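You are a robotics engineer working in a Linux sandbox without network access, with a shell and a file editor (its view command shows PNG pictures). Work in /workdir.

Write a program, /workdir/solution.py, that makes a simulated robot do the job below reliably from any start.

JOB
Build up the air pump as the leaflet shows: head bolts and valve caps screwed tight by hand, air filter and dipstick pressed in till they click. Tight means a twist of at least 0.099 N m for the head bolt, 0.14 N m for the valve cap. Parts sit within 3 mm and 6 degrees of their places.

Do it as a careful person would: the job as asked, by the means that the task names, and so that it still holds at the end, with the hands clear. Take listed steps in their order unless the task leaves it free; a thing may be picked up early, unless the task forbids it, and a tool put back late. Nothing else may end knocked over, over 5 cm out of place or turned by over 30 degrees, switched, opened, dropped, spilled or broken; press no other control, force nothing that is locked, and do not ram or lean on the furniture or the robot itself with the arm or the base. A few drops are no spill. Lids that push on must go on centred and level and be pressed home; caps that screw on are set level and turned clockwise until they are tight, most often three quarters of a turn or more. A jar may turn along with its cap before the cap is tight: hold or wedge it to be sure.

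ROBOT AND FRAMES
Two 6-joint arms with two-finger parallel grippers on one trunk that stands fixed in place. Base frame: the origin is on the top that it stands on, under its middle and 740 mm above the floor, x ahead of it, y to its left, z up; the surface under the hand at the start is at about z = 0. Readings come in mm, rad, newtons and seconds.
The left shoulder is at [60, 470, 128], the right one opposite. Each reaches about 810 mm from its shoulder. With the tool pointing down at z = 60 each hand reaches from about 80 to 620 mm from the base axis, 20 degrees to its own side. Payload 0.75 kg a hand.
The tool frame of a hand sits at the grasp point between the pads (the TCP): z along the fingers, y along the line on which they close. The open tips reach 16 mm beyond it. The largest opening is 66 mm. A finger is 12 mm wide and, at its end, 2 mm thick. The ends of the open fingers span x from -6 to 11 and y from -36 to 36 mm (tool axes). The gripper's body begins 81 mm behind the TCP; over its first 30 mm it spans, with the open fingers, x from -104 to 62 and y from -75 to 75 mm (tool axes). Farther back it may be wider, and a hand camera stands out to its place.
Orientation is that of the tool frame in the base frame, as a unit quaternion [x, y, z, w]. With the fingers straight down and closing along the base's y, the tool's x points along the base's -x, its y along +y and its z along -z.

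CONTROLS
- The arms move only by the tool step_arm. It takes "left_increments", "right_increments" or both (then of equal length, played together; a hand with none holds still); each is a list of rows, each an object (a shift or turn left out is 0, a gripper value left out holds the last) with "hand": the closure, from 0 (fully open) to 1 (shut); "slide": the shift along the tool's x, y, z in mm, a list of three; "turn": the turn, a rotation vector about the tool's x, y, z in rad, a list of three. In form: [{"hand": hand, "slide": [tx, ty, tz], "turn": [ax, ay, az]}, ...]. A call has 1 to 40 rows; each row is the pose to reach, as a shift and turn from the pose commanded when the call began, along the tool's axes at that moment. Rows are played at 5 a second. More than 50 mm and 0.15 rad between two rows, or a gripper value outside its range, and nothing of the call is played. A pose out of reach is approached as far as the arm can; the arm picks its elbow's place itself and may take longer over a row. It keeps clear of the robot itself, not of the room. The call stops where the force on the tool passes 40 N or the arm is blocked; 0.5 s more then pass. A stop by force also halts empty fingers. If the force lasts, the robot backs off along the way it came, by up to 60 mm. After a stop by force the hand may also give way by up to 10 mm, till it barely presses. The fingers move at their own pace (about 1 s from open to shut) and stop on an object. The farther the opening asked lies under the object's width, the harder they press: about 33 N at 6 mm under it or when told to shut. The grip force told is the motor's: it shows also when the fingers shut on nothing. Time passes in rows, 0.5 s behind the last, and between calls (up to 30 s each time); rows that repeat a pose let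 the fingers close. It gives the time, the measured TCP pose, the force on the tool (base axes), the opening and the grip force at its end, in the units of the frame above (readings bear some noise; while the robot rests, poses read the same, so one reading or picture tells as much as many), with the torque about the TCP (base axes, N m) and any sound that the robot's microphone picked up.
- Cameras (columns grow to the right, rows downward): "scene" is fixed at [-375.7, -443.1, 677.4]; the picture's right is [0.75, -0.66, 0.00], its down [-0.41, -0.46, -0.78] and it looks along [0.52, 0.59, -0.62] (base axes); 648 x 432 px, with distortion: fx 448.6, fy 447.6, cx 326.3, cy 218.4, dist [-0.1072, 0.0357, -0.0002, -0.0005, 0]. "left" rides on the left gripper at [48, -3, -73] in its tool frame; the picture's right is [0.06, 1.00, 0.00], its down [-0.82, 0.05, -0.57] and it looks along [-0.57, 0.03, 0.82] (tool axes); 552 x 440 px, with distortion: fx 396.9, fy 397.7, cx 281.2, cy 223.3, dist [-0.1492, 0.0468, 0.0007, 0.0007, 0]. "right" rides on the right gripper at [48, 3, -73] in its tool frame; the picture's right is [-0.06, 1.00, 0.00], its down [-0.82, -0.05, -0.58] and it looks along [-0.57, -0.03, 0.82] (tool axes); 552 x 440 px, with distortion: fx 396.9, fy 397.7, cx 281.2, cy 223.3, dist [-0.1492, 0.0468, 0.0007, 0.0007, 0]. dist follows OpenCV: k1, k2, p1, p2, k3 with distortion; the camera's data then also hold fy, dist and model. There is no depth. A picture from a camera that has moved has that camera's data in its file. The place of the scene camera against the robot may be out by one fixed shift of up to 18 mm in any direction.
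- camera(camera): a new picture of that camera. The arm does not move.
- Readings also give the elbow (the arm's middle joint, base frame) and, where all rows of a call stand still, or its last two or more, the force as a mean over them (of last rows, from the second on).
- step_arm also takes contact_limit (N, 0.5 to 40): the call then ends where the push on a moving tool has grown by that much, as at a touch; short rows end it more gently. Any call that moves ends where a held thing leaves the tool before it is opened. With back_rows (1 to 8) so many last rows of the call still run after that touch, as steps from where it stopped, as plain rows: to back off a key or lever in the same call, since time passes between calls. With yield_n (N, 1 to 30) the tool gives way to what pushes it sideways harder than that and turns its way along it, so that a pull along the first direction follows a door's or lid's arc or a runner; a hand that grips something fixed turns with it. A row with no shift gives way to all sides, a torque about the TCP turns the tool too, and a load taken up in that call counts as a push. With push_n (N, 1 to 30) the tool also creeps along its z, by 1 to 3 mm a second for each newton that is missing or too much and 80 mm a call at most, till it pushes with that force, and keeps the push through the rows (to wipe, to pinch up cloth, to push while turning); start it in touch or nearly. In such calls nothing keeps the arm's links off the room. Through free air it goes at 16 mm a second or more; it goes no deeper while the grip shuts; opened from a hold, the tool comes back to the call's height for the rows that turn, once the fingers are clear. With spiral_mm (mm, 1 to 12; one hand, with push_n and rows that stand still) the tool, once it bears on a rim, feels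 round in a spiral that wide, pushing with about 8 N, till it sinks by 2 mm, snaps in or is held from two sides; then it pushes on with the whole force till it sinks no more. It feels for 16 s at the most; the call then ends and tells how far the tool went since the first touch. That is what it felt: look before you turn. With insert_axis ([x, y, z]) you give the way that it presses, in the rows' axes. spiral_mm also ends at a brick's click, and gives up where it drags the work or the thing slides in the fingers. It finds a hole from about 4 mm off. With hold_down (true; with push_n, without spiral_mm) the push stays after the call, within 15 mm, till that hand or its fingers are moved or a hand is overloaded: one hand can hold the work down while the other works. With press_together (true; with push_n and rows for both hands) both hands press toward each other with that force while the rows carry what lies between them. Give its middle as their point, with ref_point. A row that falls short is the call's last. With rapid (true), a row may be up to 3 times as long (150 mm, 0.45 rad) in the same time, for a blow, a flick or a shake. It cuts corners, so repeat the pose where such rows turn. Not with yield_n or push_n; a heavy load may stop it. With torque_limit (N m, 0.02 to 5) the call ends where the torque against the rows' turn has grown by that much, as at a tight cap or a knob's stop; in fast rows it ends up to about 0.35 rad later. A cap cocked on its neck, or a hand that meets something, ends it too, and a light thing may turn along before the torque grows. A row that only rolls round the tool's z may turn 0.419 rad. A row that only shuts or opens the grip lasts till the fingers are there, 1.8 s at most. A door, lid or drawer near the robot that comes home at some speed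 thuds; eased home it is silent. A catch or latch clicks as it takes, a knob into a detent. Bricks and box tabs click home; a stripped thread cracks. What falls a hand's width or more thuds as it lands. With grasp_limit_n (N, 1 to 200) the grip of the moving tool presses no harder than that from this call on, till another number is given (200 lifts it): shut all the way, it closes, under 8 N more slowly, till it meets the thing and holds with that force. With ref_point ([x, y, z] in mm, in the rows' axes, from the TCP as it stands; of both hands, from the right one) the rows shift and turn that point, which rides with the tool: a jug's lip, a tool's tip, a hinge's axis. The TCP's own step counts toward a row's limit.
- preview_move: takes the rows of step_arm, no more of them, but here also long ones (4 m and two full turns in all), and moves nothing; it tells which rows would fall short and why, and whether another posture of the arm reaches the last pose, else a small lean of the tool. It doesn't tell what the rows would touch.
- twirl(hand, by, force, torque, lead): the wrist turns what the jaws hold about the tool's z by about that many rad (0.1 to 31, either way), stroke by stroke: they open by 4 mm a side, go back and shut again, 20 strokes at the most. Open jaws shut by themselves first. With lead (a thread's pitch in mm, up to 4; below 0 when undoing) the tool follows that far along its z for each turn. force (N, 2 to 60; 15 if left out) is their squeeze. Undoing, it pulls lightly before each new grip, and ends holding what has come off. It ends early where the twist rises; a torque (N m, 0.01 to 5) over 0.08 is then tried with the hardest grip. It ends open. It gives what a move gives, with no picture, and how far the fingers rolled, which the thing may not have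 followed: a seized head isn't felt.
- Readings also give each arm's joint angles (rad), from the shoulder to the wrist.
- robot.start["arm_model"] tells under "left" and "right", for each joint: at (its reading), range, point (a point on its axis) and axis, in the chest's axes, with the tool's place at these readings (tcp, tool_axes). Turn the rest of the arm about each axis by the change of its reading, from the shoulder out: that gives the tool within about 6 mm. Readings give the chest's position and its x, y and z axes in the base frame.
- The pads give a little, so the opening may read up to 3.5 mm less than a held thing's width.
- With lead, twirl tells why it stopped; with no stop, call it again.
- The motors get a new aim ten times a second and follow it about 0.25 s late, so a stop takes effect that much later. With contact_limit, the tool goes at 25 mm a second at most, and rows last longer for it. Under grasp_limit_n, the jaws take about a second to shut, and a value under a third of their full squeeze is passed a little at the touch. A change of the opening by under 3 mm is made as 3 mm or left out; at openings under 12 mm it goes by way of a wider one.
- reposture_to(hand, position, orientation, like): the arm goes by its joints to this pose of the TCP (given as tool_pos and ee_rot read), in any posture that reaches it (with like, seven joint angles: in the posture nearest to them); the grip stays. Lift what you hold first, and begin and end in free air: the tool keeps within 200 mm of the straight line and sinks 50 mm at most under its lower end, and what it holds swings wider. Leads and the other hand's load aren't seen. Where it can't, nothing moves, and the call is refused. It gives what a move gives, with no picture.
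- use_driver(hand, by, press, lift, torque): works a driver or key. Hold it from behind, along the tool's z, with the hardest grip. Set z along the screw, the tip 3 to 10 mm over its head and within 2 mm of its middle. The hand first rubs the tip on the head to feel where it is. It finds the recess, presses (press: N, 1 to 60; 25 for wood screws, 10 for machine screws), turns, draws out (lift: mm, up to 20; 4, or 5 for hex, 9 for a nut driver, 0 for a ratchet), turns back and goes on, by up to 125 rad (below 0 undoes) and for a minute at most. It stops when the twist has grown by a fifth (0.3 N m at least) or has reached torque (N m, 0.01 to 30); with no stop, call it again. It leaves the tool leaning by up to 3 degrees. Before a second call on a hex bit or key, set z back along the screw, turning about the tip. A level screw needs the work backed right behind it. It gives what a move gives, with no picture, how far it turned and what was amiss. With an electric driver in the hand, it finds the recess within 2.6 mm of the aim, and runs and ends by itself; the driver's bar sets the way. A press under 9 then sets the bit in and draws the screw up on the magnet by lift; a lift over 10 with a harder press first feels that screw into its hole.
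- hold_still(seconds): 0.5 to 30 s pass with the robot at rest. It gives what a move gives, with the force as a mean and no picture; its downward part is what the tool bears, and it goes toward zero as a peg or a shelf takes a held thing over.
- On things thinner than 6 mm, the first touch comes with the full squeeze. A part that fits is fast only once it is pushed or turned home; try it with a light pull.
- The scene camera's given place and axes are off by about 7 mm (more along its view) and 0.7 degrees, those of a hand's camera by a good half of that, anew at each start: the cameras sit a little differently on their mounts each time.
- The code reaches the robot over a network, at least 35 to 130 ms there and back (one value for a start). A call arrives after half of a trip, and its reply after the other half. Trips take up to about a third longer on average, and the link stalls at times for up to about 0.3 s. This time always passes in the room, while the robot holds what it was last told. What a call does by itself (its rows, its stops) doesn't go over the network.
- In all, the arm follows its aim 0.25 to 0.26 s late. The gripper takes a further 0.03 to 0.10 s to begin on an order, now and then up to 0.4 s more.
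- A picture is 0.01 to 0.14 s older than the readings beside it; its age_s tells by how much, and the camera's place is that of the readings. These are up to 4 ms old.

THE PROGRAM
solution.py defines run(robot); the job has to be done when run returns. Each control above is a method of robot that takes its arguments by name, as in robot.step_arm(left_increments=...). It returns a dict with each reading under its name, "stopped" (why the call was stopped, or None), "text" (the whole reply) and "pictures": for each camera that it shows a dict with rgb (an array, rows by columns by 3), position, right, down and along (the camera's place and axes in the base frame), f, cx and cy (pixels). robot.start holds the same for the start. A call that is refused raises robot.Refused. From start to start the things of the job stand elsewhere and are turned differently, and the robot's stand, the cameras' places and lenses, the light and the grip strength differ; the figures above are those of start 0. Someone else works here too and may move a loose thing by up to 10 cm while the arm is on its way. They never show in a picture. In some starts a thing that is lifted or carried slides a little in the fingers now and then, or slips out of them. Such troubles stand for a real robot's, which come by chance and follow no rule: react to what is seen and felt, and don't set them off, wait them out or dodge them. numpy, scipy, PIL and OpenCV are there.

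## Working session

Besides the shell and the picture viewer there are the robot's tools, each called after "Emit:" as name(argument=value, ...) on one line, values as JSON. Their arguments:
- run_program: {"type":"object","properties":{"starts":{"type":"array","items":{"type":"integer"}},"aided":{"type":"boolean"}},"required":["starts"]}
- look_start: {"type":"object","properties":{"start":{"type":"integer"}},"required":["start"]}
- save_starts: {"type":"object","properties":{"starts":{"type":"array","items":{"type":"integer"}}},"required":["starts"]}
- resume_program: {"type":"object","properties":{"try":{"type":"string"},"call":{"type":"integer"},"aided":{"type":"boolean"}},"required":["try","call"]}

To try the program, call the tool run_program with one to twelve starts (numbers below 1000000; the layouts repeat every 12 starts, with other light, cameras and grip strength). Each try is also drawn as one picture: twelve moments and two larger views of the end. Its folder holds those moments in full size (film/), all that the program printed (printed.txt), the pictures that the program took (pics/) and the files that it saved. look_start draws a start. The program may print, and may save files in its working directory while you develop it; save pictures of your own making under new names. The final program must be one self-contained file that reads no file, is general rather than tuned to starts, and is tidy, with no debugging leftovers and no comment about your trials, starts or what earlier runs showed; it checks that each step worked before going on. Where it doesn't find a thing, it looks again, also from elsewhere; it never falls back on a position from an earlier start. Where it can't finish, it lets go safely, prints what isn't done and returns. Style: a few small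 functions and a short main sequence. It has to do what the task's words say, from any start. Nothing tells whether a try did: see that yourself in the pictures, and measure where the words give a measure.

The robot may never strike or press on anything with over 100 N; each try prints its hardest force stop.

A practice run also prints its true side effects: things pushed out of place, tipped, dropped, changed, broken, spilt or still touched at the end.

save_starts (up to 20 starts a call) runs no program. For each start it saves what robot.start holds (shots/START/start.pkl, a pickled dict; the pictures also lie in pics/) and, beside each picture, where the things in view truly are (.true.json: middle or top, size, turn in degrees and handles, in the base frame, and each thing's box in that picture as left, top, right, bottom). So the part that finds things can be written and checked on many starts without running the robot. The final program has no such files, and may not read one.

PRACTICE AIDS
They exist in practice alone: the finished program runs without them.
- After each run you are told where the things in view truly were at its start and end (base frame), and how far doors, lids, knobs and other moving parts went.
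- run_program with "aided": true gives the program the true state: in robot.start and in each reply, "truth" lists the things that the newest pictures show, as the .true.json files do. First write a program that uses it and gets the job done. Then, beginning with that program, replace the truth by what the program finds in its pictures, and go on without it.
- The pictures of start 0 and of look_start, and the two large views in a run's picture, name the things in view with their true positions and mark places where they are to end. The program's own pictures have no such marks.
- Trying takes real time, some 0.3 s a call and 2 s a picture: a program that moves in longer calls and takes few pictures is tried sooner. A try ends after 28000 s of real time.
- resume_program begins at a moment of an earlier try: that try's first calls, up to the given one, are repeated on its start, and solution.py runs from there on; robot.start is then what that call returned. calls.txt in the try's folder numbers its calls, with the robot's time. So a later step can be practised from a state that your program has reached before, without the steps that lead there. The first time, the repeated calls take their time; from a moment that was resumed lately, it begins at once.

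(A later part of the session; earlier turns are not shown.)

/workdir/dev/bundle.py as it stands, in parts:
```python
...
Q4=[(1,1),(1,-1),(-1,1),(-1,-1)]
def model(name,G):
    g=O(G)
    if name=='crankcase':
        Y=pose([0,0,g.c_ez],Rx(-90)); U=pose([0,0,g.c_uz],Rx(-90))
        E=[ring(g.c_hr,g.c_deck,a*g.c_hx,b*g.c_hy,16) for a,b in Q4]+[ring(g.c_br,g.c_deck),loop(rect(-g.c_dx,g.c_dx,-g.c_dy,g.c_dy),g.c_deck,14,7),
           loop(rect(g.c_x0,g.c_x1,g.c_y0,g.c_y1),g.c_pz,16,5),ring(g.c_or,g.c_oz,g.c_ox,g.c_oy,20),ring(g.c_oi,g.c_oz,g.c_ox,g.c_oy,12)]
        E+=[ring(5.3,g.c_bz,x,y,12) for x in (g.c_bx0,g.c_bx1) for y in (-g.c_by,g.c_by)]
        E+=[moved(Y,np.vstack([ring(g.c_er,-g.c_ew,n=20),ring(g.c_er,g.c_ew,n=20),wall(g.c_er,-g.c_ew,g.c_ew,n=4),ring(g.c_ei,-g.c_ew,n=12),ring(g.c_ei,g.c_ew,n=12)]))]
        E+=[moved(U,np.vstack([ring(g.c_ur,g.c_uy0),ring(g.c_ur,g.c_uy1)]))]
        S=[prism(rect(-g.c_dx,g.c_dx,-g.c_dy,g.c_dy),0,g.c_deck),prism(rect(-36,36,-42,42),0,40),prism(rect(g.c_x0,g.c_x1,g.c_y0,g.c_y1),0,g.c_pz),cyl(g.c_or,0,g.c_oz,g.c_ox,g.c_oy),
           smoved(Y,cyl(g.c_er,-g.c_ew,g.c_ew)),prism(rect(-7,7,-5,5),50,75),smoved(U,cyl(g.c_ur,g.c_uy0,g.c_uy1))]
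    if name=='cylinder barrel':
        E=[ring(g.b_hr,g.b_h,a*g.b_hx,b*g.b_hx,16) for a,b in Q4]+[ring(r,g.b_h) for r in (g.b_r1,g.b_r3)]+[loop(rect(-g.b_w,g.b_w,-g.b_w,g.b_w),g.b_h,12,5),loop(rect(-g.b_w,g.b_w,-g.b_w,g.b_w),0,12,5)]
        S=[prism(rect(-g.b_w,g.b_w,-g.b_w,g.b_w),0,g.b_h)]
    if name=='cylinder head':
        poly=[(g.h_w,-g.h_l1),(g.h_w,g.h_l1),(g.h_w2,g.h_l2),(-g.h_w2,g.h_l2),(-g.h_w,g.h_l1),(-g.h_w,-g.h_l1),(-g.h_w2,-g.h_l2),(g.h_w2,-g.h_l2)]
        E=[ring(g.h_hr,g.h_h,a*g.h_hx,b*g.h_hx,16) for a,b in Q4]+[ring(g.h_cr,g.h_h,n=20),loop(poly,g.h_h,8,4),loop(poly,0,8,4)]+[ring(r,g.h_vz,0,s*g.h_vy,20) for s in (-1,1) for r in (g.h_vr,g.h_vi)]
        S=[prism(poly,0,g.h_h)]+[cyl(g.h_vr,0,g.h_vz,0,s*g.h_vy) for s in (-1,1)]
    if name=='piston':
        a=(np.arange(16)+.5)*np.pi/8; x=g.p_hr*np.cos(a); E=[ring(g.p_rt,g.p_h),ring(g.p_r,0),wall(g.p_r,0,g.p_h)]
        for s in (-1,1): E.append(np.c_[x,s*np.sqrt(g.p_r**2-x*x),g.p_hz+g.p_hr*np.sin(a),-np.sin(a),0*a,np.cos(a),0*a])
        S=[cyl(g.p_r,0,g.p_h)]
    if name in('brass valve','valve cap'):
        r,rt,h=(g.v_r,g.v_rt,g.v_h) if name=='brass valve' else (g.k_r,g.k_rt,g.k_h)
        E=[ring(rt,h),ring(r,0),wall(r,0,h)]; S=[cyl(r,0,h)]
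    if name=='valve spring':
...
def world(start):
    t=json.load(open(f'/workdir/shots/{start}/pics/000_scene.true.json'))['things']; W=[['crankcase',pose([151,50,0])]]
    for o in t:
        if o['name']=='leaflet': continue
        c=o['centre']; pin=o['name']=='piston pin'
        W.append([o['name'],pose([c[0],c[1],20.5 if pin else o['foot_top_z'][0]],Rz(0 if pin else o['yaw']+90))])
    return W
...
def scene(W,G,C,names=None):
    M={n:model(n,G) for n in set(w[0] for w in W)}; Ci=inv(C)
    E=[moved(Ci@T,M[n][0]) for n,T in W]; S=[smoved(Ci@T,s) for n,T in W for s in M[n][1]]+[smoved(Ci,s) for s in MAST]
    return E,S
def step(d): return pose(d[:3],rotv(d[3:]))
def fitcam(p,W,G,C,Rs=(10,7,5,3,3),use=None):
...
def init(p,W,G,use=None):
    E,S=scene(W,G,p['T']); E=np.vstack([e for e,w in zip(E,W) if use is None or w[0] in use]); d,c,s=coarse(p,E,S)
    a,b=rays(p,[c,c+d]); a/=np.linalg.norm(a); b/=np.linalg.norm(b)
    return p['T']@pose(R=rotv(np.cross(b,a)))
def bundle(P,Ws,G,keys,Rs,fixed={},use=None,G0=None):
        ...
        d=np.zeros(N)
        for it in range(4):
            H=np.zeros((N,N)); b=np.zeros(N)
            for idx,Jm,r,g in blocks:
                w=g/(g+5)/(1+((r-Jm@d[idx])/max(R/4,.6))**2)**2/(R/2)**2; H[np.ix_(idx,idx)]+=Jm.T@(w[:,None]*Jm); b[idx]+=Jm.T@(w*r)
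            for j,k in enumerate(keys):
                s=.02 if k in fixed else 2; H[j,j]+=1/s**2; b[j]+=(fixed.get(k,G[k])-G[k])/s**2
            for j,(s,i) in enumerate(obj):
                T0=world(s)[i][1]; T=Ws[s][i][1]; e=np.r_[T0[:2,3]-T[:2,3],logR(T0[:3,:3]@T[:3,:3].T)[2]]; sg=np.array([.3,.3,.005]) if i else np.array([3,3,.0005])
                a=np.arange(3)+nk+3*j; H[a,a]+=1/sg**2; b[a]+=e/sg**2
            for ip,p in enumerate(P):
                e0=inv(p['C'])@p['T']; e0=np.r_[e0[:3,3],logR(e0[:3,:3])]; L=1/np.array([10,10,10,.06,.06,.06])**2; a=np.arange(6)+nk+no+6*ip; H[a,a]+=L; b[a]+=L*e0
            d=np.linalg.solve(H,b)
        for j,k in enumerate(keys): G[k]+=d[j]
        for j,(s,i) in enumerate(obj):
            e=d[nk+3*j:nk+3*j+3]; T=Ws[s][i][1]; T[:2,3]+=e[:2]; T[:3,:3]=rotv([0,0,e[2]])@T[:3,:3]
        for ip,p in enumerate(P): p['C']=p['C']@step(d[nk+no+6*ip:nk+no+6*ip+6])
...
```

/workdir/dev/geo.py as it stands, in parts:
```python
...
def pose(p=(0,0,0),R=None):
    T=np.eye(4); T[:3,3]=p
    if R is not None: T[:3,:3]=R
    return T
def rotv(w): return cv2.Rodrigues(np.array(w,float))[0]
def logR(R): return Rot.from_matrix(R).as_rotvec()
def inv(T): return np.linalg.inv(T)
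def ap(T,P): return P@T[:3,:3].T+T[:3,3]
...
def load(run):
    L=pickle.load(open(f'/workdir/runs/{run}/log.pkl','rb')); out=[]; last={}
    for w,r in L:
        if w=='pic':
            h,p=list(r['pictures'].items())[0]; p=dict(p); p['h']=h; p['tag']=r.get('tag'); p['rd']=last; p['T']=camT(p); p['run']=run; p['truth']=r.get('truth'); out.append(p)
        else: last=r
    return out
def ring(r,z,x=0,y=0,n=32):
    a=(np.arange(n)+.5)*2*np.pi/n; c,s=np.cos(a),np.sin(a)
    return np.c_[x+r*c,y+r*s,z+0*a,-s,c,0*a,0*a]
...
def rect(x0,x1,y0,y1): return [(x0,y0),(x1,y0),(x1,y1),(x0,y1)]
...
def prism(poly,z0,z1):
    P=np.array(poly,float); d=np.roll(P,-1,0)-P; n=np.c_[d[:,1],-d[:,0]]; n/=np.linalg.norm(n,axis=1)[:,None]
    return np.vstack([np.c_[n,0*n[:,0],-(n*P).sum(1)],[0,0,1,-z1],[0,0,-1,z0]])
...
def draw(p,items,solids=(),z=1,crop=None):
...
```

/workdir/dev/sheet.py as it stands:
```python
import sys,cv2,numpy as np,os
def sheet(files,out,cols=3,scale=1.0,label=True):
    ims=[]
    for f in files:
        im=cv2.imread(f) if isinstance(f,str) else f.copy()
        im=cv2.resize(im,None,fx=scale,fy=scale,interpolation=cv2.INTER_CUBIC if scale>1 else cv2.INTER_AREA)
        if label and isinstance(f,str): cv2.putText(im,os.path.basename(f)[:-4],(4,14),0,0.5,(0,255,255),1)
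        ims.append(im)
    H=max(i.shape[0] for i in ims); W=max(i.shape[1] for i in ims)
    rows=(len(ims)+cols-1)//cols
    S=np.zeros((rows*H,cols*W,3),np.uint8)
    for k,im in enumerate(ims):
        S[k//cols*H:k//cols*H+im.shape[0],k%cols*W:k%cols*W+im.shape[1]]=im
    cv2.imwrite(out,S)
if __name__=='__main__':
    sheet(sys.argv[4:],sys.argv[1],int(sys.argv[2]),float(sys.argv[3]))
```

View /workdir/v/a.png

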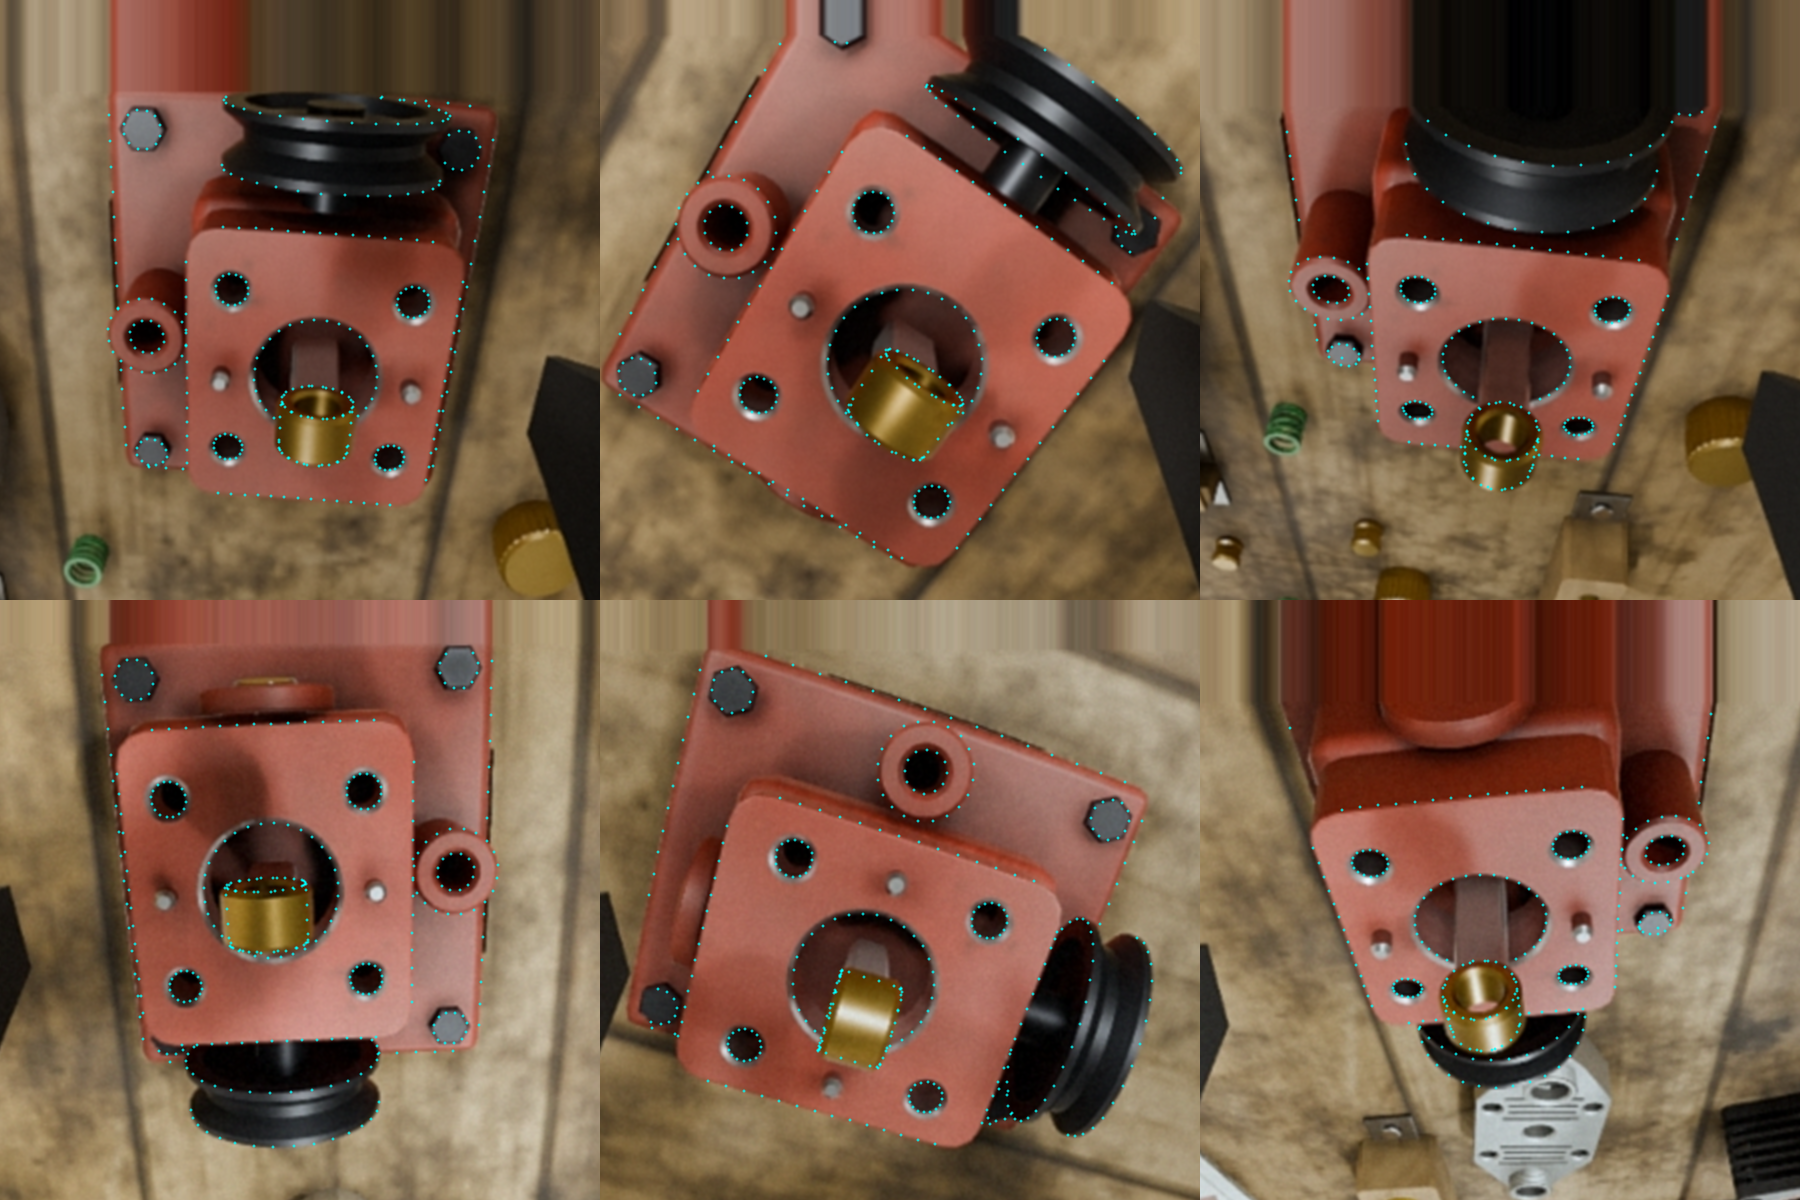

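```bash
cd /workdir/dev; python3 - <<'EOF'
import json
G=json.load(open('G.json'))
for k in G:
    if k[:2]=='c_': G[k]*=22/22.5
for k in ('c_deck','c_pz','c_bz','c_oz','c_ez','c_uz'): G[k]+=2.25
G.update(c_ei=5.4,b_hx=22,h_hx=22,c_cz=57,b_hr=4.3,h_hr=4.3,b_cz=49,h_cz=19,c_ho=5,c_bo=16.8,b_ho=5.3,h_ho=5.3)
json.dump(G,open('G.json','w'))
s=open('bundle.py').read()
s=s.replace("E=[ring(g.c_hr,g.c_deck,a*g.c_hx,b*g.c_hy,16) for a,b in Q4]+[ring(g.c_br,g.c_deck),","E=[ring(r,z,a*g.c_hx,b*g.c_hy,16) for a,b in Q4 for r,z in ((g.c_hr,g.c_cz),)]+[ring(g.c_br,g.c_cz),")
s=s.replace("S=[prism(rect(-g.c_dx,g.c_dx,-g.c_dy,g.c_dy),0,g.c_deck)","S=[prism(rect(-g.c_dx,g.c_dx,-g.c_dy,g.c_dy),0,g.c_cz-.3)")
s=s.replace("E=[ring(g.b_hr,g.b_h,","E=[ring(g.b_hr,g.b_cz,").replace("-g.b_w,g.b_w),0,g.b_h)]","-g.b_w,g.b_w),0,g.b_cz-.3)]")
s=s.replace("E=[ring(g.h_hr,g.h_h,","E=[ring(g.h_hr,g.h_cz,").replace("S=[prism(poly,0,g.h_h)]","S=[prism(poly,0,g.h_cz-.3)]")
s=s.replace("pose([151,50,0])","pose([155,50,0])").replace("np.array([3,3,.0005])","np.array([.1,.1,.0005])")
open('bundle.py','w').write(s)
EOF
cat > t3.py <<'EOF'
from bundle import *
from sheet import sheet
P=[]
for s in (0,5):
    for p in load(f'004_start{s}'):
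        if p['tag']!='leaf': p['s']=s; P.append(p)
Ws={s:world(s) for s in (0,5)}
for p in P:
    W=Ws[p['s']]; p['C']=fitcam(p,W,G,init(p,W,G))[0]
keys=[k for k in G if k not in('c_wx','c_wz','c_wr','c_ho','c_bo','b_ho','h_ho')]
bundle(P,Ws,G,keys,[10,8,8,6,6,4,4,3,3,2,2],fixed=dict(c_hx=22,c_deck=58,c_ei=5.4,p_h=34,v_h=14,s_h=15,k_h=22,t_h=104,f_h=60,d_h=43,h_vz=28))
json.dump(G,open('G2.json','w'))
for p in P: p.pop('F',None)
pickle.dump((P,Ws),open('b1.pkl','wb'))
for p in P[:47]: print(p['tag'],p['h'],round(np.mean(p['q']),2),p['C'][:3,3]-p['T'][:3,3],np.degrees(logR(p['C'][:3,:3]@p['T'][:3,:3].T)))
EOF
time python3 t3.py
```

```text
10 0.35936488637067626
8 0.4281663956863115
8 0.46823394651152256
6 0.5161280305014626
6 0.5413756299677109
4 0.5677713124595613
4 0.5739044977026101
3 0.5826356305607849
3 0.5865818417349583
2 0.5894742092193602
2 0.5874061671504007
c_deck=58.00±0.02  c_hx=21.99±0.02  c_hy=21.98±0.03  c_hr=3.95±0.02  c_dx=32.92±0.03  c_dy=36.95±0.03  c_br=15.78±0.03  c_x0=-61.84±0.06  c_x1=45.48±0.07  c_y0=-62.01±0.07  c_y1=62.00±0.09  c_pz=6.37±0.09  c_bx0=-51.32±0.06  c_bx1=35.31±0.08  c_by=51.12±0.05  c_bz=14.22±0.09  c_ox=-47.39±0.06  c_oy=0.13±0.05  c_oz=36.99±0.09  c_or=10.69±0.04  c_oi=4.91±0.05  c_ez=82.02±0.10  c_er=8.56±0.04  c_ew=5.83±0.03  c_ei=5.40±0.02  c_uz=38.39±0.10  c_ur=26.68±0.05  c_uy0=47.85±0.05  c_uy1=62.88±0.06  b_w=28.91±0.05  b_h=50.11±0.13  b_hx=22.08±0.04  b_hr=4.25±0.02  b_r1=21.42±0.05  b_r2=21.00±2.00  b_r3=17.99±0.05  h_h=20.05±0.08  h_w=29.06±0.04  h_l1=29.11±0.13  h_l2=61.54±0.09  h_w2=8.87±0.10  h_hx=22.12±0.03  h_hr=4.21±0.02  h_cr=6.89±0.05  h_vy=48.24±0.05  h_vr=10.13±0.03  h_vi=7.82±0.03  h_vz=28.00±0.02  p_r=18.09±0.05  p_rt=17.16±0.05  p_h=34.00±0.02  p_hz=16.95±0.14  p_hr=6.16±0.08  v_r=7.19±0.04  v_rt=6.61±0.05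  v_h=14.00±0.02  s_r=7.12±0.02  s_ri=5.29±0.03  s_h=15.00±0.02  k_r=14.50±0.04  k_rt=13.38±0.03  k_h=21.99±0.02  t_r=7.44±0.03  t_h=104.00±0.02  t_z=83.35±0.11  t_sr=3.49±0.03  f_r=20.92±0.10  f_rt=21.25±0.12  f_h=60.00±0.02  f_z=37.90±0.26  f_sr=8.54±0.18  d_r=10.02±0.06  d_rt=8.18±0.06  d_h=43.00±0.02  d_z=28.29±0.28  n_r=4.93±0.04  n_l=14.09±0.07  n_ri=3.50±2.00  c_cz=57.01±0.06  b_cz=49.17±0.14  h_cz=19.39±0.08
case left 0.85 [ 2.41 -5.4  -3.52] [-1.36  2.73  0.13]
case left 0.87 [ 6.28 -0.27 -6.64] [-1.31  3.46 -0.42]
case left 0.73 [ 5.8  -2.41 -3.31] [-1.3   2.69  0.23]
case left 0.81 [-0.34 -3.78 -5.92] [-1.24  3.02  0.21]
case left 0.81 [ 7.63  2.02 -1.33] [-1.34  2.53  0.07]
case left 0.78 [ 2.33 -7.89  0.15] [-1.57  1.79  0.93]
case left 0.79 [-4.91 -3.27 -4.63] [-1.63  2.87  0.19]
case left 0.83 [ 4.17 -4.21 -3.46] [-0.15  2.86  0.36]
cylinder head left 0.69 [ 0.59 -1.62 -6.55] [-2.19  2.85  0.93]
cylinder head left 0.59 [ 4.02 -1.78 -4.07] [-2.47  2.38  0.88]
cylinder head left 0.53 [-3.27 -3.1  -6.34] [-2.88  3.02  1.1 ]
cylinder head left 0.49 [-5.18 -3.16 -5.22] [-1.22  3.41  0.84]
cylinder barrel left 0.83 [-0.91 -1.16 -5.36] [-1.27  2.76  0.71]
cylinder barrel left 0.75 [ 2.41 -3.16 -2.4 ] [0.12 2.47 0.71]
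cylinder barrel left 0.49 [-5.74  0.11 -5.67] [-2.79  2.72  0.39]
cylinder barrel left 0.38 [-5.84 -3.97  1.36] [ 0.9   2.54 -0.64]
piston left 0.73 [-1.99 -2.57 -5.51] [-0.54  3.03  0.16]
piston left 0.61 [ 4.18 -4.33 -1.01] [0.05 2.43 1.07]
piston left 0.39 [1.14 2.9  0.79] [-0.45  1.82  0.01]
piston left 0.53 [-1.16 -4.26  6.11] [1.34 0.48 0.9 ]
stand left 0.84 [ 0.44 -3.08 -6.68] [-2.22  2.42  0.52]
stand left 0.77 [ 6.42 -0.23 -1.39] [-1.52  2.38  0.29]
stand left 0.71 [8.37 5.56 2.36] [1.01 3.91 0.96]
case right 0.22 [-7.46  2.69  4.83] [ 1.97 -0.27  1.89]
case right 0.26 [ 4.15  5.5  -3.98] [1.39 3.58 1.7 ]
case right 0.27 [ 1.26  1.15 -4.21] [2.62 1.67 1.17]
case right 0.26 [-0.14  1.94 -1.47] [1.99 3.61 1.58]
case right 0.85 [ 6.83  6.15 -5.26] [2.03 2.25 0.84]
case right 0.31 [-1.83  7.51  1.92] [ 1.69  1.95 -1.11]
case right 0.26 [0.21 6.33 4.7 ] [1.41 2.88 2.14]
case right 0.23 [-3.37  3.98 -1.26] [3.49 1.01 0.39]
bolts right 0.33 [-0.32  2.26  3.65] [ 4.78  3.38 -0.53]
bolts right 0.87 [ 7.55  5.12 -1.56] [1.64 2.69 0.45]
bolts right 0.88 [7.2  2.24 2.08] [0.24 3.6  0.06]
bolts right 0.17 [-5.2   1.58 -0.69] [2.6  1.49 0.16]
piston pin right 0.31 [-7.32  4.07 -2.19] [2.49 1.72 1.79]
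piston pin right 0.35 [-1.82  5.24  5.45] [-1.43  1.08  2.5 ]
piston pin right 0.4 [-11.73   5.09   2.12] [ 4.06  1.24 -1.45]
brass valve right 0.26 [-2.27  4.07  3.83] [1.74 1.59 1.13]
brass valve right 0.28 [ 1.74 -2.34 -2.74] [1.6  1.07 2.26]
brass valve right 0.37 [-3.01  3.05  8.85] [ 1.85 -0.23  0.5 ]
valve spring right 0.35 [-7.29  6.31  7.33] [3.56 2.14 2.93]
valve spring right 0.33 [-1.37 -1.13  3.89] [-0.2   1.45  0.69]
valve spring right 0.35 [0.98 1.96 9.65] [4.33 3.36 1.6 ]
valve cap right 0.37 [-8.56  1.97  3.35] [ 3.14  0.13 -0.44]
valve cap right 0.21 [-0.24 -1.55  2.18] [0.27 0.41 1.77]
valve cap right 0.35 [-2.85  5.49  2.65] [2.1  1.21 0.1 ]
real	0m53.510s
user	0m51.830s
sys	0m1.741s
```

```bash
cd /workdir/dev; cp G2.json G.json; sed -i 's/d,c,s=coarse(p,E,S)/d,c,s=coarse(p,E,S,100)/' bundle.py
cat > t3.py <<'EOF'
from bundle import *
from sheet import sheet
P=[]
for s in (0,5):
    for p in load(f'004_start{s}'):
        if p['tag']!='leaf': p['s']=s; P.append(p)
Ws={s:world(s) for s in (0,5)}
corr={}
for p in P:
    W=Ws[p['s']]; T=p['T']; k=(p['s'],p['h']); cands=[]
    for c in [np.eye(3)]+corr.get(k,[])[-1:]:
        p['T']=pose(T[:3,3],c@T[:3,:3]); C0=init(p,W,G); p['T']=T
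        cands.append(fitcam(p,W,G,C0,(14,10,7,5,3,3)))
    p['C'],q,n=max(cands,key=lambda c:c[1])
    if q>.6: corr.setdefault(k,[]).append(p['C'][:3,:3]@T[:3,:3].T)
keys=[k for k in G if k not in('c_wx','c_wz','c_wr','c_ho','c_bo','b_ho','h_ho','b_r2','n_ri')]
bundle(P,Ws,G,keys,[6,6,4,4,3,3,2,2],fixed=dict(c_hx=22,c_deck=58,c_ei=5.4,p_h=34,v_h=14,s_h=15,k_h=22,t_h=104,f_h=60,d_h=43,h_vz=28))
json.dump(G,open('G2.json','w'))
for p in P: p.pop('F',None)
pickle.dump((P,Ws),open('b1.pkl','wb'))
print(np.array([np.mean(p['q']) for p in P]))
EOF
time python3 t3.py | tail -7
cat > t4.py <<'EOF'
from bundle import *
from sheet import sheet
P,Ws=pickle.load(open('b1.pkl','rb')); G=json.load(open('G2.json')); out=[]
for n,ids,z in [('cylinder head',[9,11],1.3),('cylinder barrel',[13,15],2),('piston',[19,17],3),('air filter',[22],3),('dipstick',[22],4),('head bolt',[33],2.5),('piston pin',[36],4),('brass valve',[39],5),('valve cap',[45],3)]:
    for i in ids:
        p=P[i]; W=Ws[p['s']]; E,S=scene(W,G,p['C']); c=[(np.linalg.norm(e[:,:2].mean(0)),j) for j,(e,w) in enumerate(zip(E,W)) if w[0]==n]
        out.append(draw(p,[E[min(c)[1]]],S,z,450))
sheet(out,'/workdir/v/a.png',4)
EOF
python3 t4.py
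```

```text
3 0.6414782519882246
2 0.6451622832869599
2 0.6418367295706441
c_deck=58.00±0.02  c_hx=22.00±0.02  c_hy=21.99±0.03  c_hr=3.94±0.02  c_dx=32.95±0.03  c_dy=36.98±0.03  c_br=15.78±0.03  c_x0=-61.83±0.06  c_x1=45.49±0.07  c_y0=-61.98±0.06  c_y1=61.94±0.09  c_pz=6.62±0.10  c_bx0=-51.33±0.06  c_bx1=35.30±0.08  c_by=51.05±0.05  c_bz=14.41±0.08  c_ox=-46.99±0.05  c_oy=-0.03±0.04  c_oz=37.14±0.08  c_or=11.12±0.04  c_oi=4.82±0.04  c_ez=82.06±0.09  c_er=8.44±0.04  c_ew=5.87±0.03  c_ei=5.40±0.02  c_uz=38.21±0.08  c_ur=26.78±0.04  c_uy0=47.89±0.04  c_uy1=62.95±0.05  b_w=28.87±0.05  b_h=49.94±0.12  b_hx=22.03±0.04  b_hr=4.24±0.02  b_r1=21.38±0.05  b_r3=17.94±0.05  h_h=19.78±0.08  h_w=28.99±0.04  h_l1=29.04±0.13  h_l2=61.46±0.08  h_w2=8.78±0.10  h_hx=22.04±0.03  h_hr=4.19±0.02  h_cr=6.91±0.05  h_vy=48.06±0.05  h_vr=10.15±0.03  h_vi=7.75±0.03  h_vz=27.99±0.02  p_r=18.06±0.04  p_rt=16.95±0.04  p_h=34.00±0.02  p_hz=16.61±0.12  p_hr=6.19±0.07  v_r=7.06±0.04  v_rt=6.55±0.04  v_h=14.00±0.02  s_r=7.12±0.02  s_ri=5.29±0.03  s_h=15.00±0.02  k_r=14.44±0.04  k_rt=13.40±0.03  k_h=21.99±0.02  t_r=7.38±0.03  t_h=104.00±0.02  t_z=83.37±0.11  t_sr=3.48±0.03  f_r=21.12±0.11  f_rt=21.64±0.11  f_h=60.00±0.02  f_z=38.14±0.28  f_sr=8.53±0.16  d_r=10.04±0.06  d_rt=8.16±0.06  d_h=43.00±0.02  d_z=28.33±0.28  n_r=4.87±0.04  n_l=14.03±0.08  c_cz=57.03±0.06  b_cz=48.98±0.13  h_cz=19.13±0.07
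[0.86 0.88 0.74 0.83 0.82 0.79 0.79 0.83 0.79 0.77 0.48 0.39 0.92 0.78 0.52 0.39 0.77 0.68 0.41 0.54 0.87 0.75 0.7  0.18 0.21 0.44 0.31 0.84 0.31 0.82 0.25 0.32 0.87 0.88 0.21 0.45 0.32 0.46 0.33
 0.29 0.38 0.36 0.33 0.35 0.44 0.29 0.39 0.83 0.86 0.77 0.8  0.81 0.85 0.79 0.82 0.86 0.79 0.82 0.8  0.93 0.82 0.81 0.81 0.6  0.72 0.4  0.73 0.86 0.7  0.62 0.2  0.85 0.8  0.83 0.76 0.73 0.81 0.83
 0.73 0.79 0.82 0.75 0.66 0.45 0.51 0.86 0.55 0.44 0.8  0.98 0.51 0.63 0.63 0.27]
real	1m16.757s
user	1m12.552s
sys	0m3.613s
```

View /workdir/v/a.png

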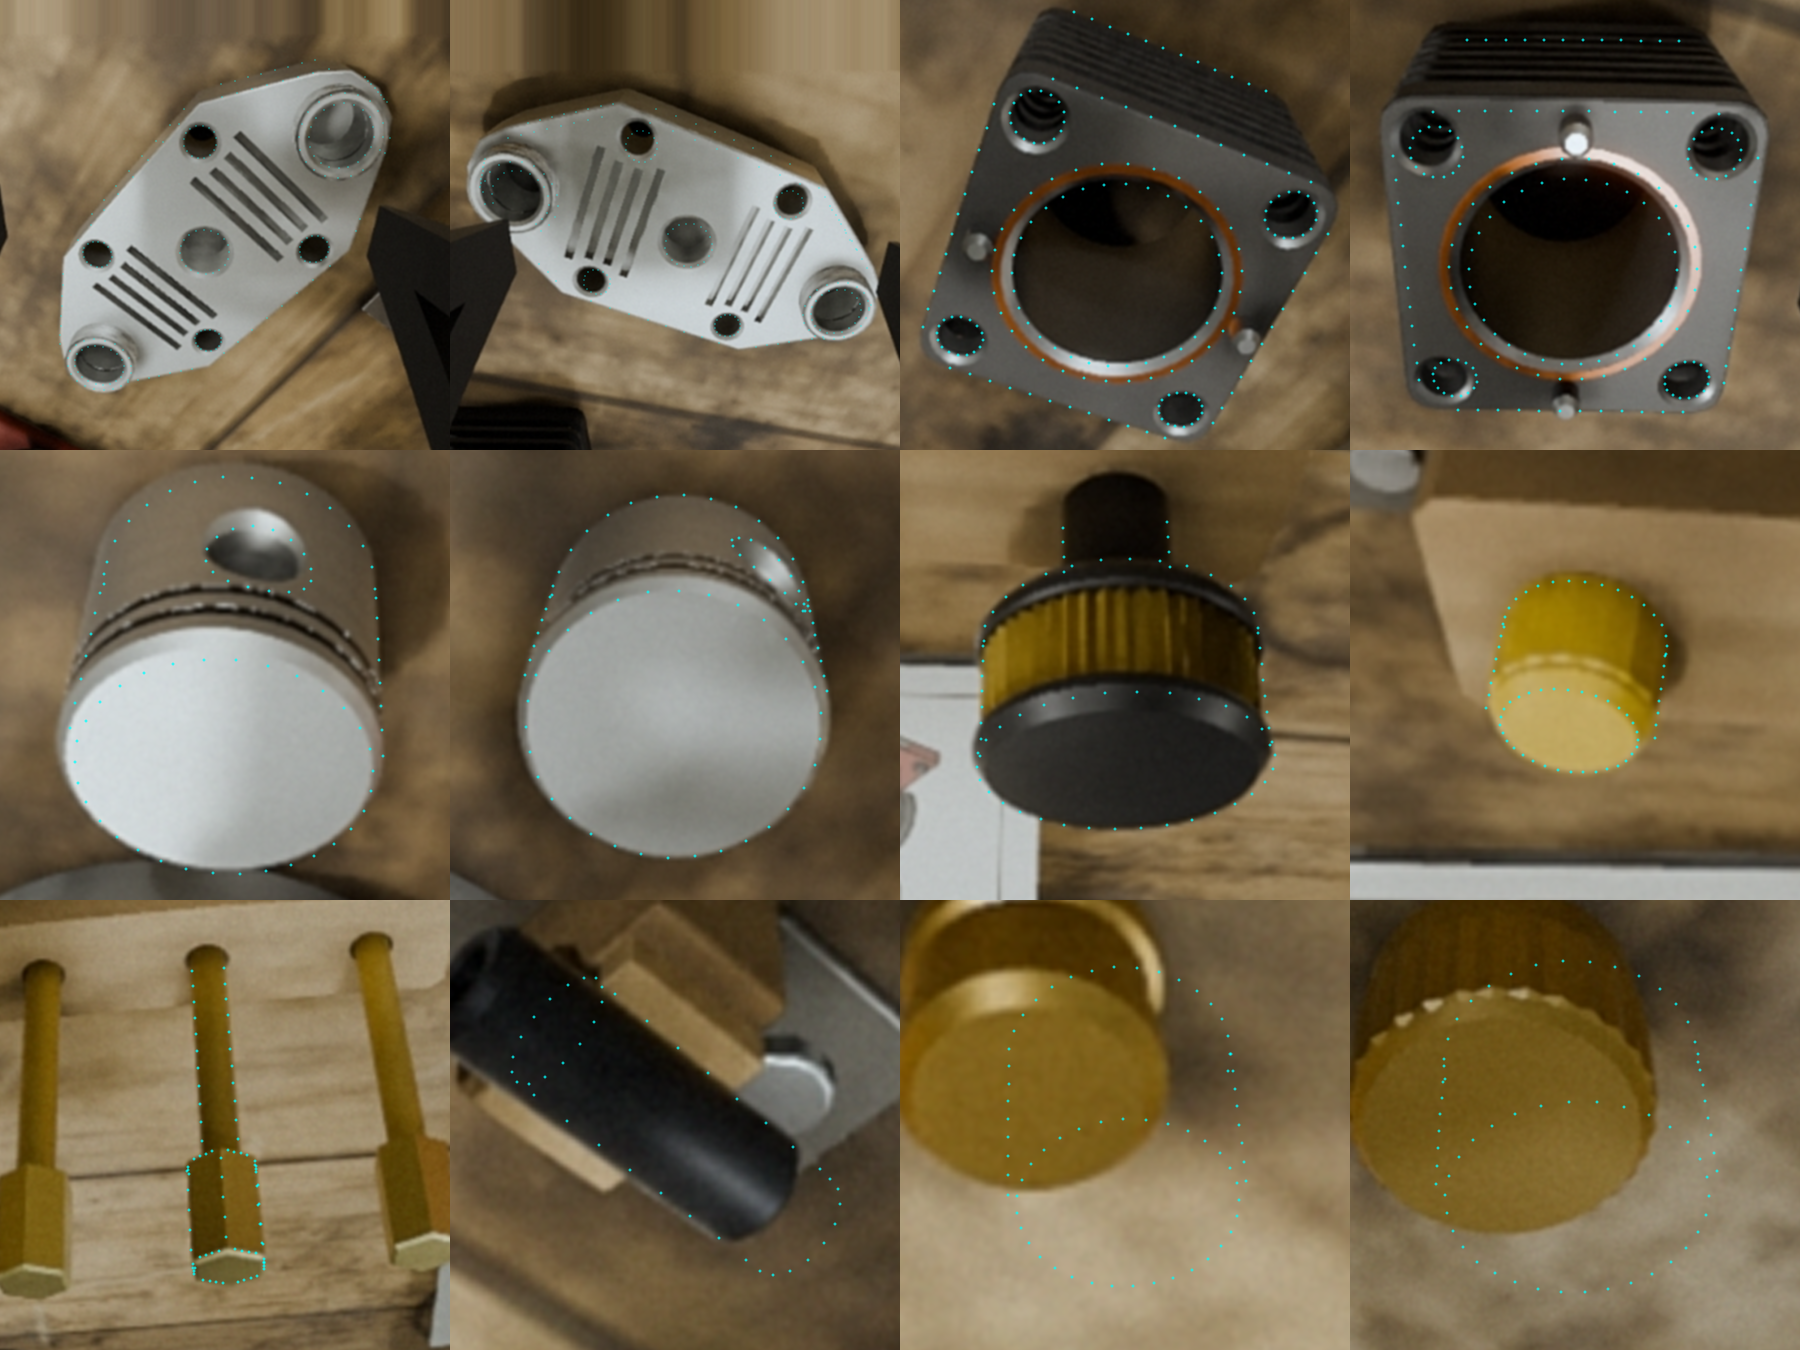

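```bash
cd /workdir/dev; cat > cal.py <<'EOF'
from bundle import *
from scipy.optimize import least_squares
J=[0,1,3,4,5,6]
class Kin:
    def __init__(s,start,h):
        m=start['arm_model'][h]; c=np.array([0,0,128.])
        s.at=np.array(m['at'])[J]; s.pt=np.array(m['point'])[J]+np.array(start['chest position'])*[0,0,0]+c; s.ax=np.array(m['axis'])[J]; s.ax/=np.linalg.norm(s.ax,axis=1)[:,None]
        s.tcp=np.array(m['tcp'])+c; s.R=Rot.from_matrix(np.array(m['tool_axes']).T).as_matrix(); s.rng=np.array(m['range'])[J]
    def fk(s,q):
        R=np.eye(3); t=np.zeros(3); A=[];P=[]
        for i in range(6):
            A.append(R@s.ax[i]); P.append(R@s.pt[i]+t)
            Q=rotv(s.ax[i]*(q[i]-s.at[i])); t=t+R@(s.pt[i]-Q@s.pt[i]); R=R@Q
        return pose(R@s.tcp+t,R@s.R),np.array(A),np.array(P)
    def ik(s,T,q):
        q=np.array(q,float)
        for i in range(50):
            T0,A,P=s.fk(q); e=np.r_[T[:3,3]-T0[:3,3],logR(T[:3,:3]@T0[:3,:3].T)]
            d=np.linalg.solve(np.vstack([np.cross(A,T0[:3,3]-P).T,A.T]),e); m=np.abs(d).max(); q+=d*min(1,0.3/max(m,1e-12))
            if m<1e-7: break
        return q
    def tau(s,q):
        T,A,P=s.fk(q); ms=[(1,.8,.3*P[1]+.7*P[2]),(2,.75,.5*P[2]+.5*P[4]),(4,.85,ap(T,np.array([[0,0,-120.]]))[0])]
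        return np.array([sum(m*A[j]@np.cross(c-P[j],[0,0,-9.81e-3]) for k,m,c in ms if j<=k) for j in range(6)])
def prep(P):
    K={}
    for p in P:
        k=(p['s'],p['h'])
        if k not in K: K[k]=Kin(pickle.load(open(f'/workdir/shots/{k[0]}/start.pkl','rb')),k[1])
        p['K']=K[k]; h=p['h']; p['q0']=np.array(p['rd'][h+'_joint angles'])[J]; T=pose(p['rd'][h+'_tool_pos'],Rot.from_quat(p['rd'][h+'_ee_rot']).as_matrix())
        p['Tt']=T; p['qm']=K[k].ik(T,p['q0']); p['tau']=K[k].tau(p['qm']); p['M']=None; p['X']=inv(T)@p['T']; del p['M']
    return K
def fitcal(P,flex=True,verbose=True):
    def pred(x,p): return p['K'].fk(p['qm']+x[:6]+(x[12:18]*p['tau'] if flex else 0))[0]@p['X']@step(x[6:12])
    def res(x):
        r=[]
        for p in P:
            D=inv(p['C'])@pred(x,p); r+=list(ap(D,np.array([[0,0,150.]]))[0]-[0,0,150])+list(logR(D[:3,:3])*150)
        return np.r_[r,x/np.r_[[.05]*6,[4]*3,[.008]*3,.01,.01,.01,.03,.03,.03]*.7]
    o=least_squares(res,np.zeros(18),loss='soft_l1',x_scale=np.r_[[.01]*6,[1]*3,[.01]*9]); r=o.fun[:-18].reshape(-1,6)
    if verbose: print(len(P),'joint',np.degrees(o.x[:6]),'mount',o.x[6:9],np.degrees(o.x[9:12]),'flex deg/Nm',np.degrees(o.x[12:]),'\n   rms',np.sqrt((r**2).mean(0)),'max',np.abs(r).max(0))
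    return lambda p:pred(o.x,p)
EOF
cat > t5.py <<'EOF'
from cal import *
P,Ws=pickle.load(open('b1.pkl','rb')); G=json.load(open('G2.json')); K=prep(P)
print(np.array([np.r_[p['X'][:3,3],np.degrees(logR(p['X'][:3,:3]))] for p in P[:3]+P[50:52]]))
for rnd in range(2):
  for k in K:
    Q=[p for p in P if (p['s'],p['h'])==k]; good=[p for p in Q if np.mean(p['q'])>.72]
    f=fitcal(good,False,False) if rnd==0 else fitcal(good)
    for p in Q:
        if np.mean(p['q'])<.72:
            T=p['T']; p['T']=f(p); W=Ws[p['s']]
            c=max([fitcam(p,W,G,C0,(10,7,5,3,3)) for C0 in (p['T'],init(p,W,G))],key=lambda c:c[1]); p['T']=T; p['C']=c[0]; p['q']=[c[1]]
keys=[k for k in G if k not in('c_wx','c_wz','c_wr','c_ho','c_bo','b_ho','h_ho','b_r2','n_ri')]
bundle(P,Ws,G,keys,[6,4,4,3,3,2,2],fixed=dict(c_hx=22,c_deck=58,c_ei=5.4,p_h=34,v_h=14,s_h=15,k_h=22,t_h=104,f_h=60,d_h=43,h_vz=28))
json.dump(G,open('G2.json','w'))
print(np.array([np.mean(p['q']) for p in P]))
for k in K:
    good=[p for p in P if (p['s'],p['h'])==k and np.mean(p['q'])>.65]; print(k); fitcal(good,False); fitcal(good)
for p in P: p.pop('F',None)
pickle.dump((P,Ws),open('b2.pkl','wb'))
EOF
time python3 t5.py
```

```text
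[[ 48.27  -3.34 -72.94 -28.18 -26.49  83.79]
 [ 47.91  -3.48 -73.17 -28.14 -26.38  83.66]
 [ 48.43  -3.46 -72.76 -28.25 -26.55  83.71]
 [ 48.03  -3.02 -73.32 -27.96 -26.43  83.7 ]
 [ 48.06  -2.62 -73.5  -28.08 -26.31  83.66]]
21 joint [-1.05 -0.56  0.45  2.98  0.22 -1.42] mount [1.57 2.25 8.6 ] [-0.41  0.16  0.12] flex deg/Nm [ 0.    0.02 -0.12 -0.02  0.39  0.  ] 
   rms [0.52 0.37 0.49 0.96 0.63 0.53] max [1.14 1.17 1.78 3.82 1.99 1.43]
19 joint [-0.26 -0.84  0.    2.62 -1.11 -1.06] mount [ 2.11  4.91 14.93] [ 0.28 -0.32 -0.3 ] flex deg/Nm [-0.    0.04 -0.01  1.28  0.43  0.  ] 
   rms [0.88 0.62 1.21 1.08 0.74 0.38] max [1.48 1.53 3.06 4.03 2.05 0.73]
22 joint [-0.01 -0.06  0.36 -0.22 -0.51  0.23] mount [-1.49 -1.55  7.44] [-0.21 -0.04 -0.02] flex deg/Nm [-0.   -0.01 -0.02 -0.42 -0.22  0.  ] 
   rms [0.17 0.22 0.35 0.31 0.31 0.26] max [0.46 0.61 0.94 0.63 0.84 0.87]
17 joint [-0.29  0.4   0.96 -1.08  1.64  5.06] mount [-1.95 -2.68  0.44] [ 0.69 -0.25 -0.02] flex deg/Nm [ 0.   -0.03 -0.36 -0.41  1.11  0.  ] 
   rms [1.32 0.69 0.8  0.68 0.49 0.55] max [2.74 1.86 1.87 1.48 0.9  1.16]
6 0.7351898977221163
4 0.7715538358601916
4 0.7710931406201814
3 0.7789579664852231
3 0.7759031405616558
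2 0.7765639315214741
2 0.774838638115184
c_deck=58.00±0.02  c_hx=22.00±0.02  c_hy=21.99±0.02  c_hr=3.93±0.01  c_dx=32.96±0.03  c_dy=37.02±0.03  c_br=15.78±0.02  c_x0=-61.71±0.06  c_x1=45.44±0.06  c_y0=-61.88±0.06  c_y1=61.87±0.09  c_pz=7.02±0.09  c_bx0=-51.31±0.06  c_bx1=35.32±0.07  c_by=51.04±0.05  c_bz=14.48±0.08  c_ox=-47.01±0.05  c_oy=-0.03±0.04  c_oz=37.12±0.07  c_or=11.13±0.03  c_oi=4.83±0.03  c_ez=81.91±0.09  c_er=8.40±0.04  c_ew=5.89±0.03  c_ei=5.40±0.02  c_uz=38.21±0.08  c_ur=26.76±0.04  c_uy0=47.90±0.04  c_uy1=62.97±0.05  b_w=28.86±0.05  b_h=49.91±0.11  b_hx=22.04±0.04  b_hr=4.24±0.02  b_r1=21.39±0.04  b_r3=17.95±0.05  h_h=19.84±0.07  h_w=28.94±0.04  h_l1=29.02±0.12  h_l2=61.39±0.08  h_w2=8.77±0.09  h_hx=22.00±0.02  h_hr=4.17±0.02  h_cr=6.85±0.05  h_vy=47.99±0.04  h_vr=10.14±0.03  h_vi=7.73±0.03  h_vz=27.99±0.02  p_r=18.05±0.04  p_rt=16.94±0.03  p_h=34.00±0.02  p_hz=16.56±0.11  p_hr=6.16±0.07  v_r=6.81±0.04  v_rt=6.39±0.03  v_h=13.99±0.02  s_r=7.13±0.02  s_ri=5.32±0.02  s_h=15.00±0.02  k_r=14.36±0.03  k_rt=13.44±0.03  k_h=21.99±0.02  t_r=7.34±0.03  t_h=104.00±0.02  t_z=83.34±0.11  t_sr=3.49±0.03  f_r=21.13±0.10  f_rt=21.66±0.11  f_h=60.00±0.02  f_z=38.02±0.28  f_sr=8.53±0.17  d_r=10.03±0.06  d_rt=8.17±0.06  d_h=43.00±0.02  d_z=28.17±0.27  n_r=4.84±0.03  n_l=14.02±0.06  c_cz=57.03±0.05  b_cz=48.95±0.12  h_cz=19.20±0.07
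[0.86 0.89 0.75 0.83 0.82 0.79 0.8  0.84 0.79 0.76 0.81 0.73 0.91 0.78 0.75 0.82 0.77 0.68 0.66 0.7  0.86 0.74 0.7  0.81 0.87 0.83 0.85 0.84 0.77 0.83 0.82 0.75 0.85 0.88 0.76 0.74 0.74 0.84 0.76
 0.69 0.83 0.77 0.62 0.8  0.81 0.7  0.77 0.82 0.87 0.77 0.8  0.81 0.83 0.78 0.83 0.87 0.78 0.82 0.82 0.92 0.82 0.79 0.81 0.69 0.75 0.82 0.76 0.89 0.71 0.63 0.85 0.85 0.8  0.84 0.75 0.76 0.8  0.81
 0.73 0.78 0.81 0.76 0.66 0.63 0.53 0.83 0.7  0.53 0.81 0.97 0.58 0.59 0.66 0.46]
(0, 'left')
23 joint [-1.02 -0.44  0.14  2.94  0.05 -1.38] mount [1.61 2.52 8.18] [-0.41  0.12  0.09] flex deg/Nm [0. 0. 0. 0. 0. 0.] 
   rms [0.54 0.41 0.56 0.9  0.62 0.5 ] max [1.22 1.25 1.84 3.64 2.1  1.61]
23 joint [-1.02 -0.57  0.29  2.94  0.07 -1.38] mount [1.62 2.48 8.35] [-0.39  0.12  0.09] flex deg/Nm [-0.    0.02 -0.04 -0.11  0.08  0.  ] 
   rms [0.55 0.34 0.52 0.91 0.63 0.52] max [1.2  1.01 1.85 3.62 2.14 1.63]
(0, 'right')
23 joint [-0.15 -0.37  0.01  2.55 -1.38 -0.94] mount [ 2.13  5.35 13.  ] [ 0.22 -0.27 -0.3 ] flex deg/Nm [0. 0. 0. 0. 0. 0.] 
   rms [1.29 0.85 1.08 0.84 0.59 0.43] max [2.39 2.24 2.98 1.88 2.07 1.13]
23 joint [-0.14 -0.6  -0.35  2.51 -1.29 -0.94] mount [ 2.14  5.19 13.61] [ 0.21 -0.25 -0.27] flex deg/Nm [0.   0.02 0.11 1.42 0.11 0.  ] 
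   rms [1.13 0.8  1.06 0.76 0.57 0.4 ] max [2.36 1.97 3.   2.14 1.96 0.8 ]
(5, 'left')
22 joint [-0.   -0.16  0.24 -0.22 -0.42  0.22] mount [-1.5  -1.77  7.94] [-0.19 -0.02 -0.01] flex deg/Nm [0. 0. 0. 0. 0. 0.] 
   rms [0.23 0.28 0.38 0.6  0.32 0.27] max [0.7  0.98 0.98 2.52 1.03 1.  ]
22 joint [-0.01 -0.04  0.29 -0.22 -0.51  0.22] mount [-1.52 -1.54  7.51] [-0.22 -0.03 -0.01] flex deg/Nm [ 0.   -0.01 -0.   -0.42 -0.26  0.  ] 
   rms [0.19 0.26 0.37 0.61 0.33 0.25] max [0.61 0.91 0.94 2.57 0.99 0.88]
(5, 'right')
18 joint [-0.28 -0.06  0.14 -1.07  1.37  5.06] mount [-2.09 -2.27  0.72] [ 0.73 -0.28 -0.03] flex deg/Nm [0. 0. 0. 0. 0. 0.] 
   rms [1.58 0.93 0.69 0.73 0.36 0.59] max [2.91 2.41 1.51 2.11 0.77 1.66]
18 joint [-0.27  0.29  0.71 -1.1   1.64  5.08] mount [-2.09 -2.85  0.76] [ 0.68 -0.22  0.01] flex deg/Nm [-0.   -0.02 -0.28 -0.29  1.09  0.  ] 
   rms [1.26 0.75 0.69 0.68 0.44 0.64] max [2.96 2.22 1.44 1.42 1.04 1.63]
real	0m55.517s
user	0m53.146s
sys	0m1.960s
```

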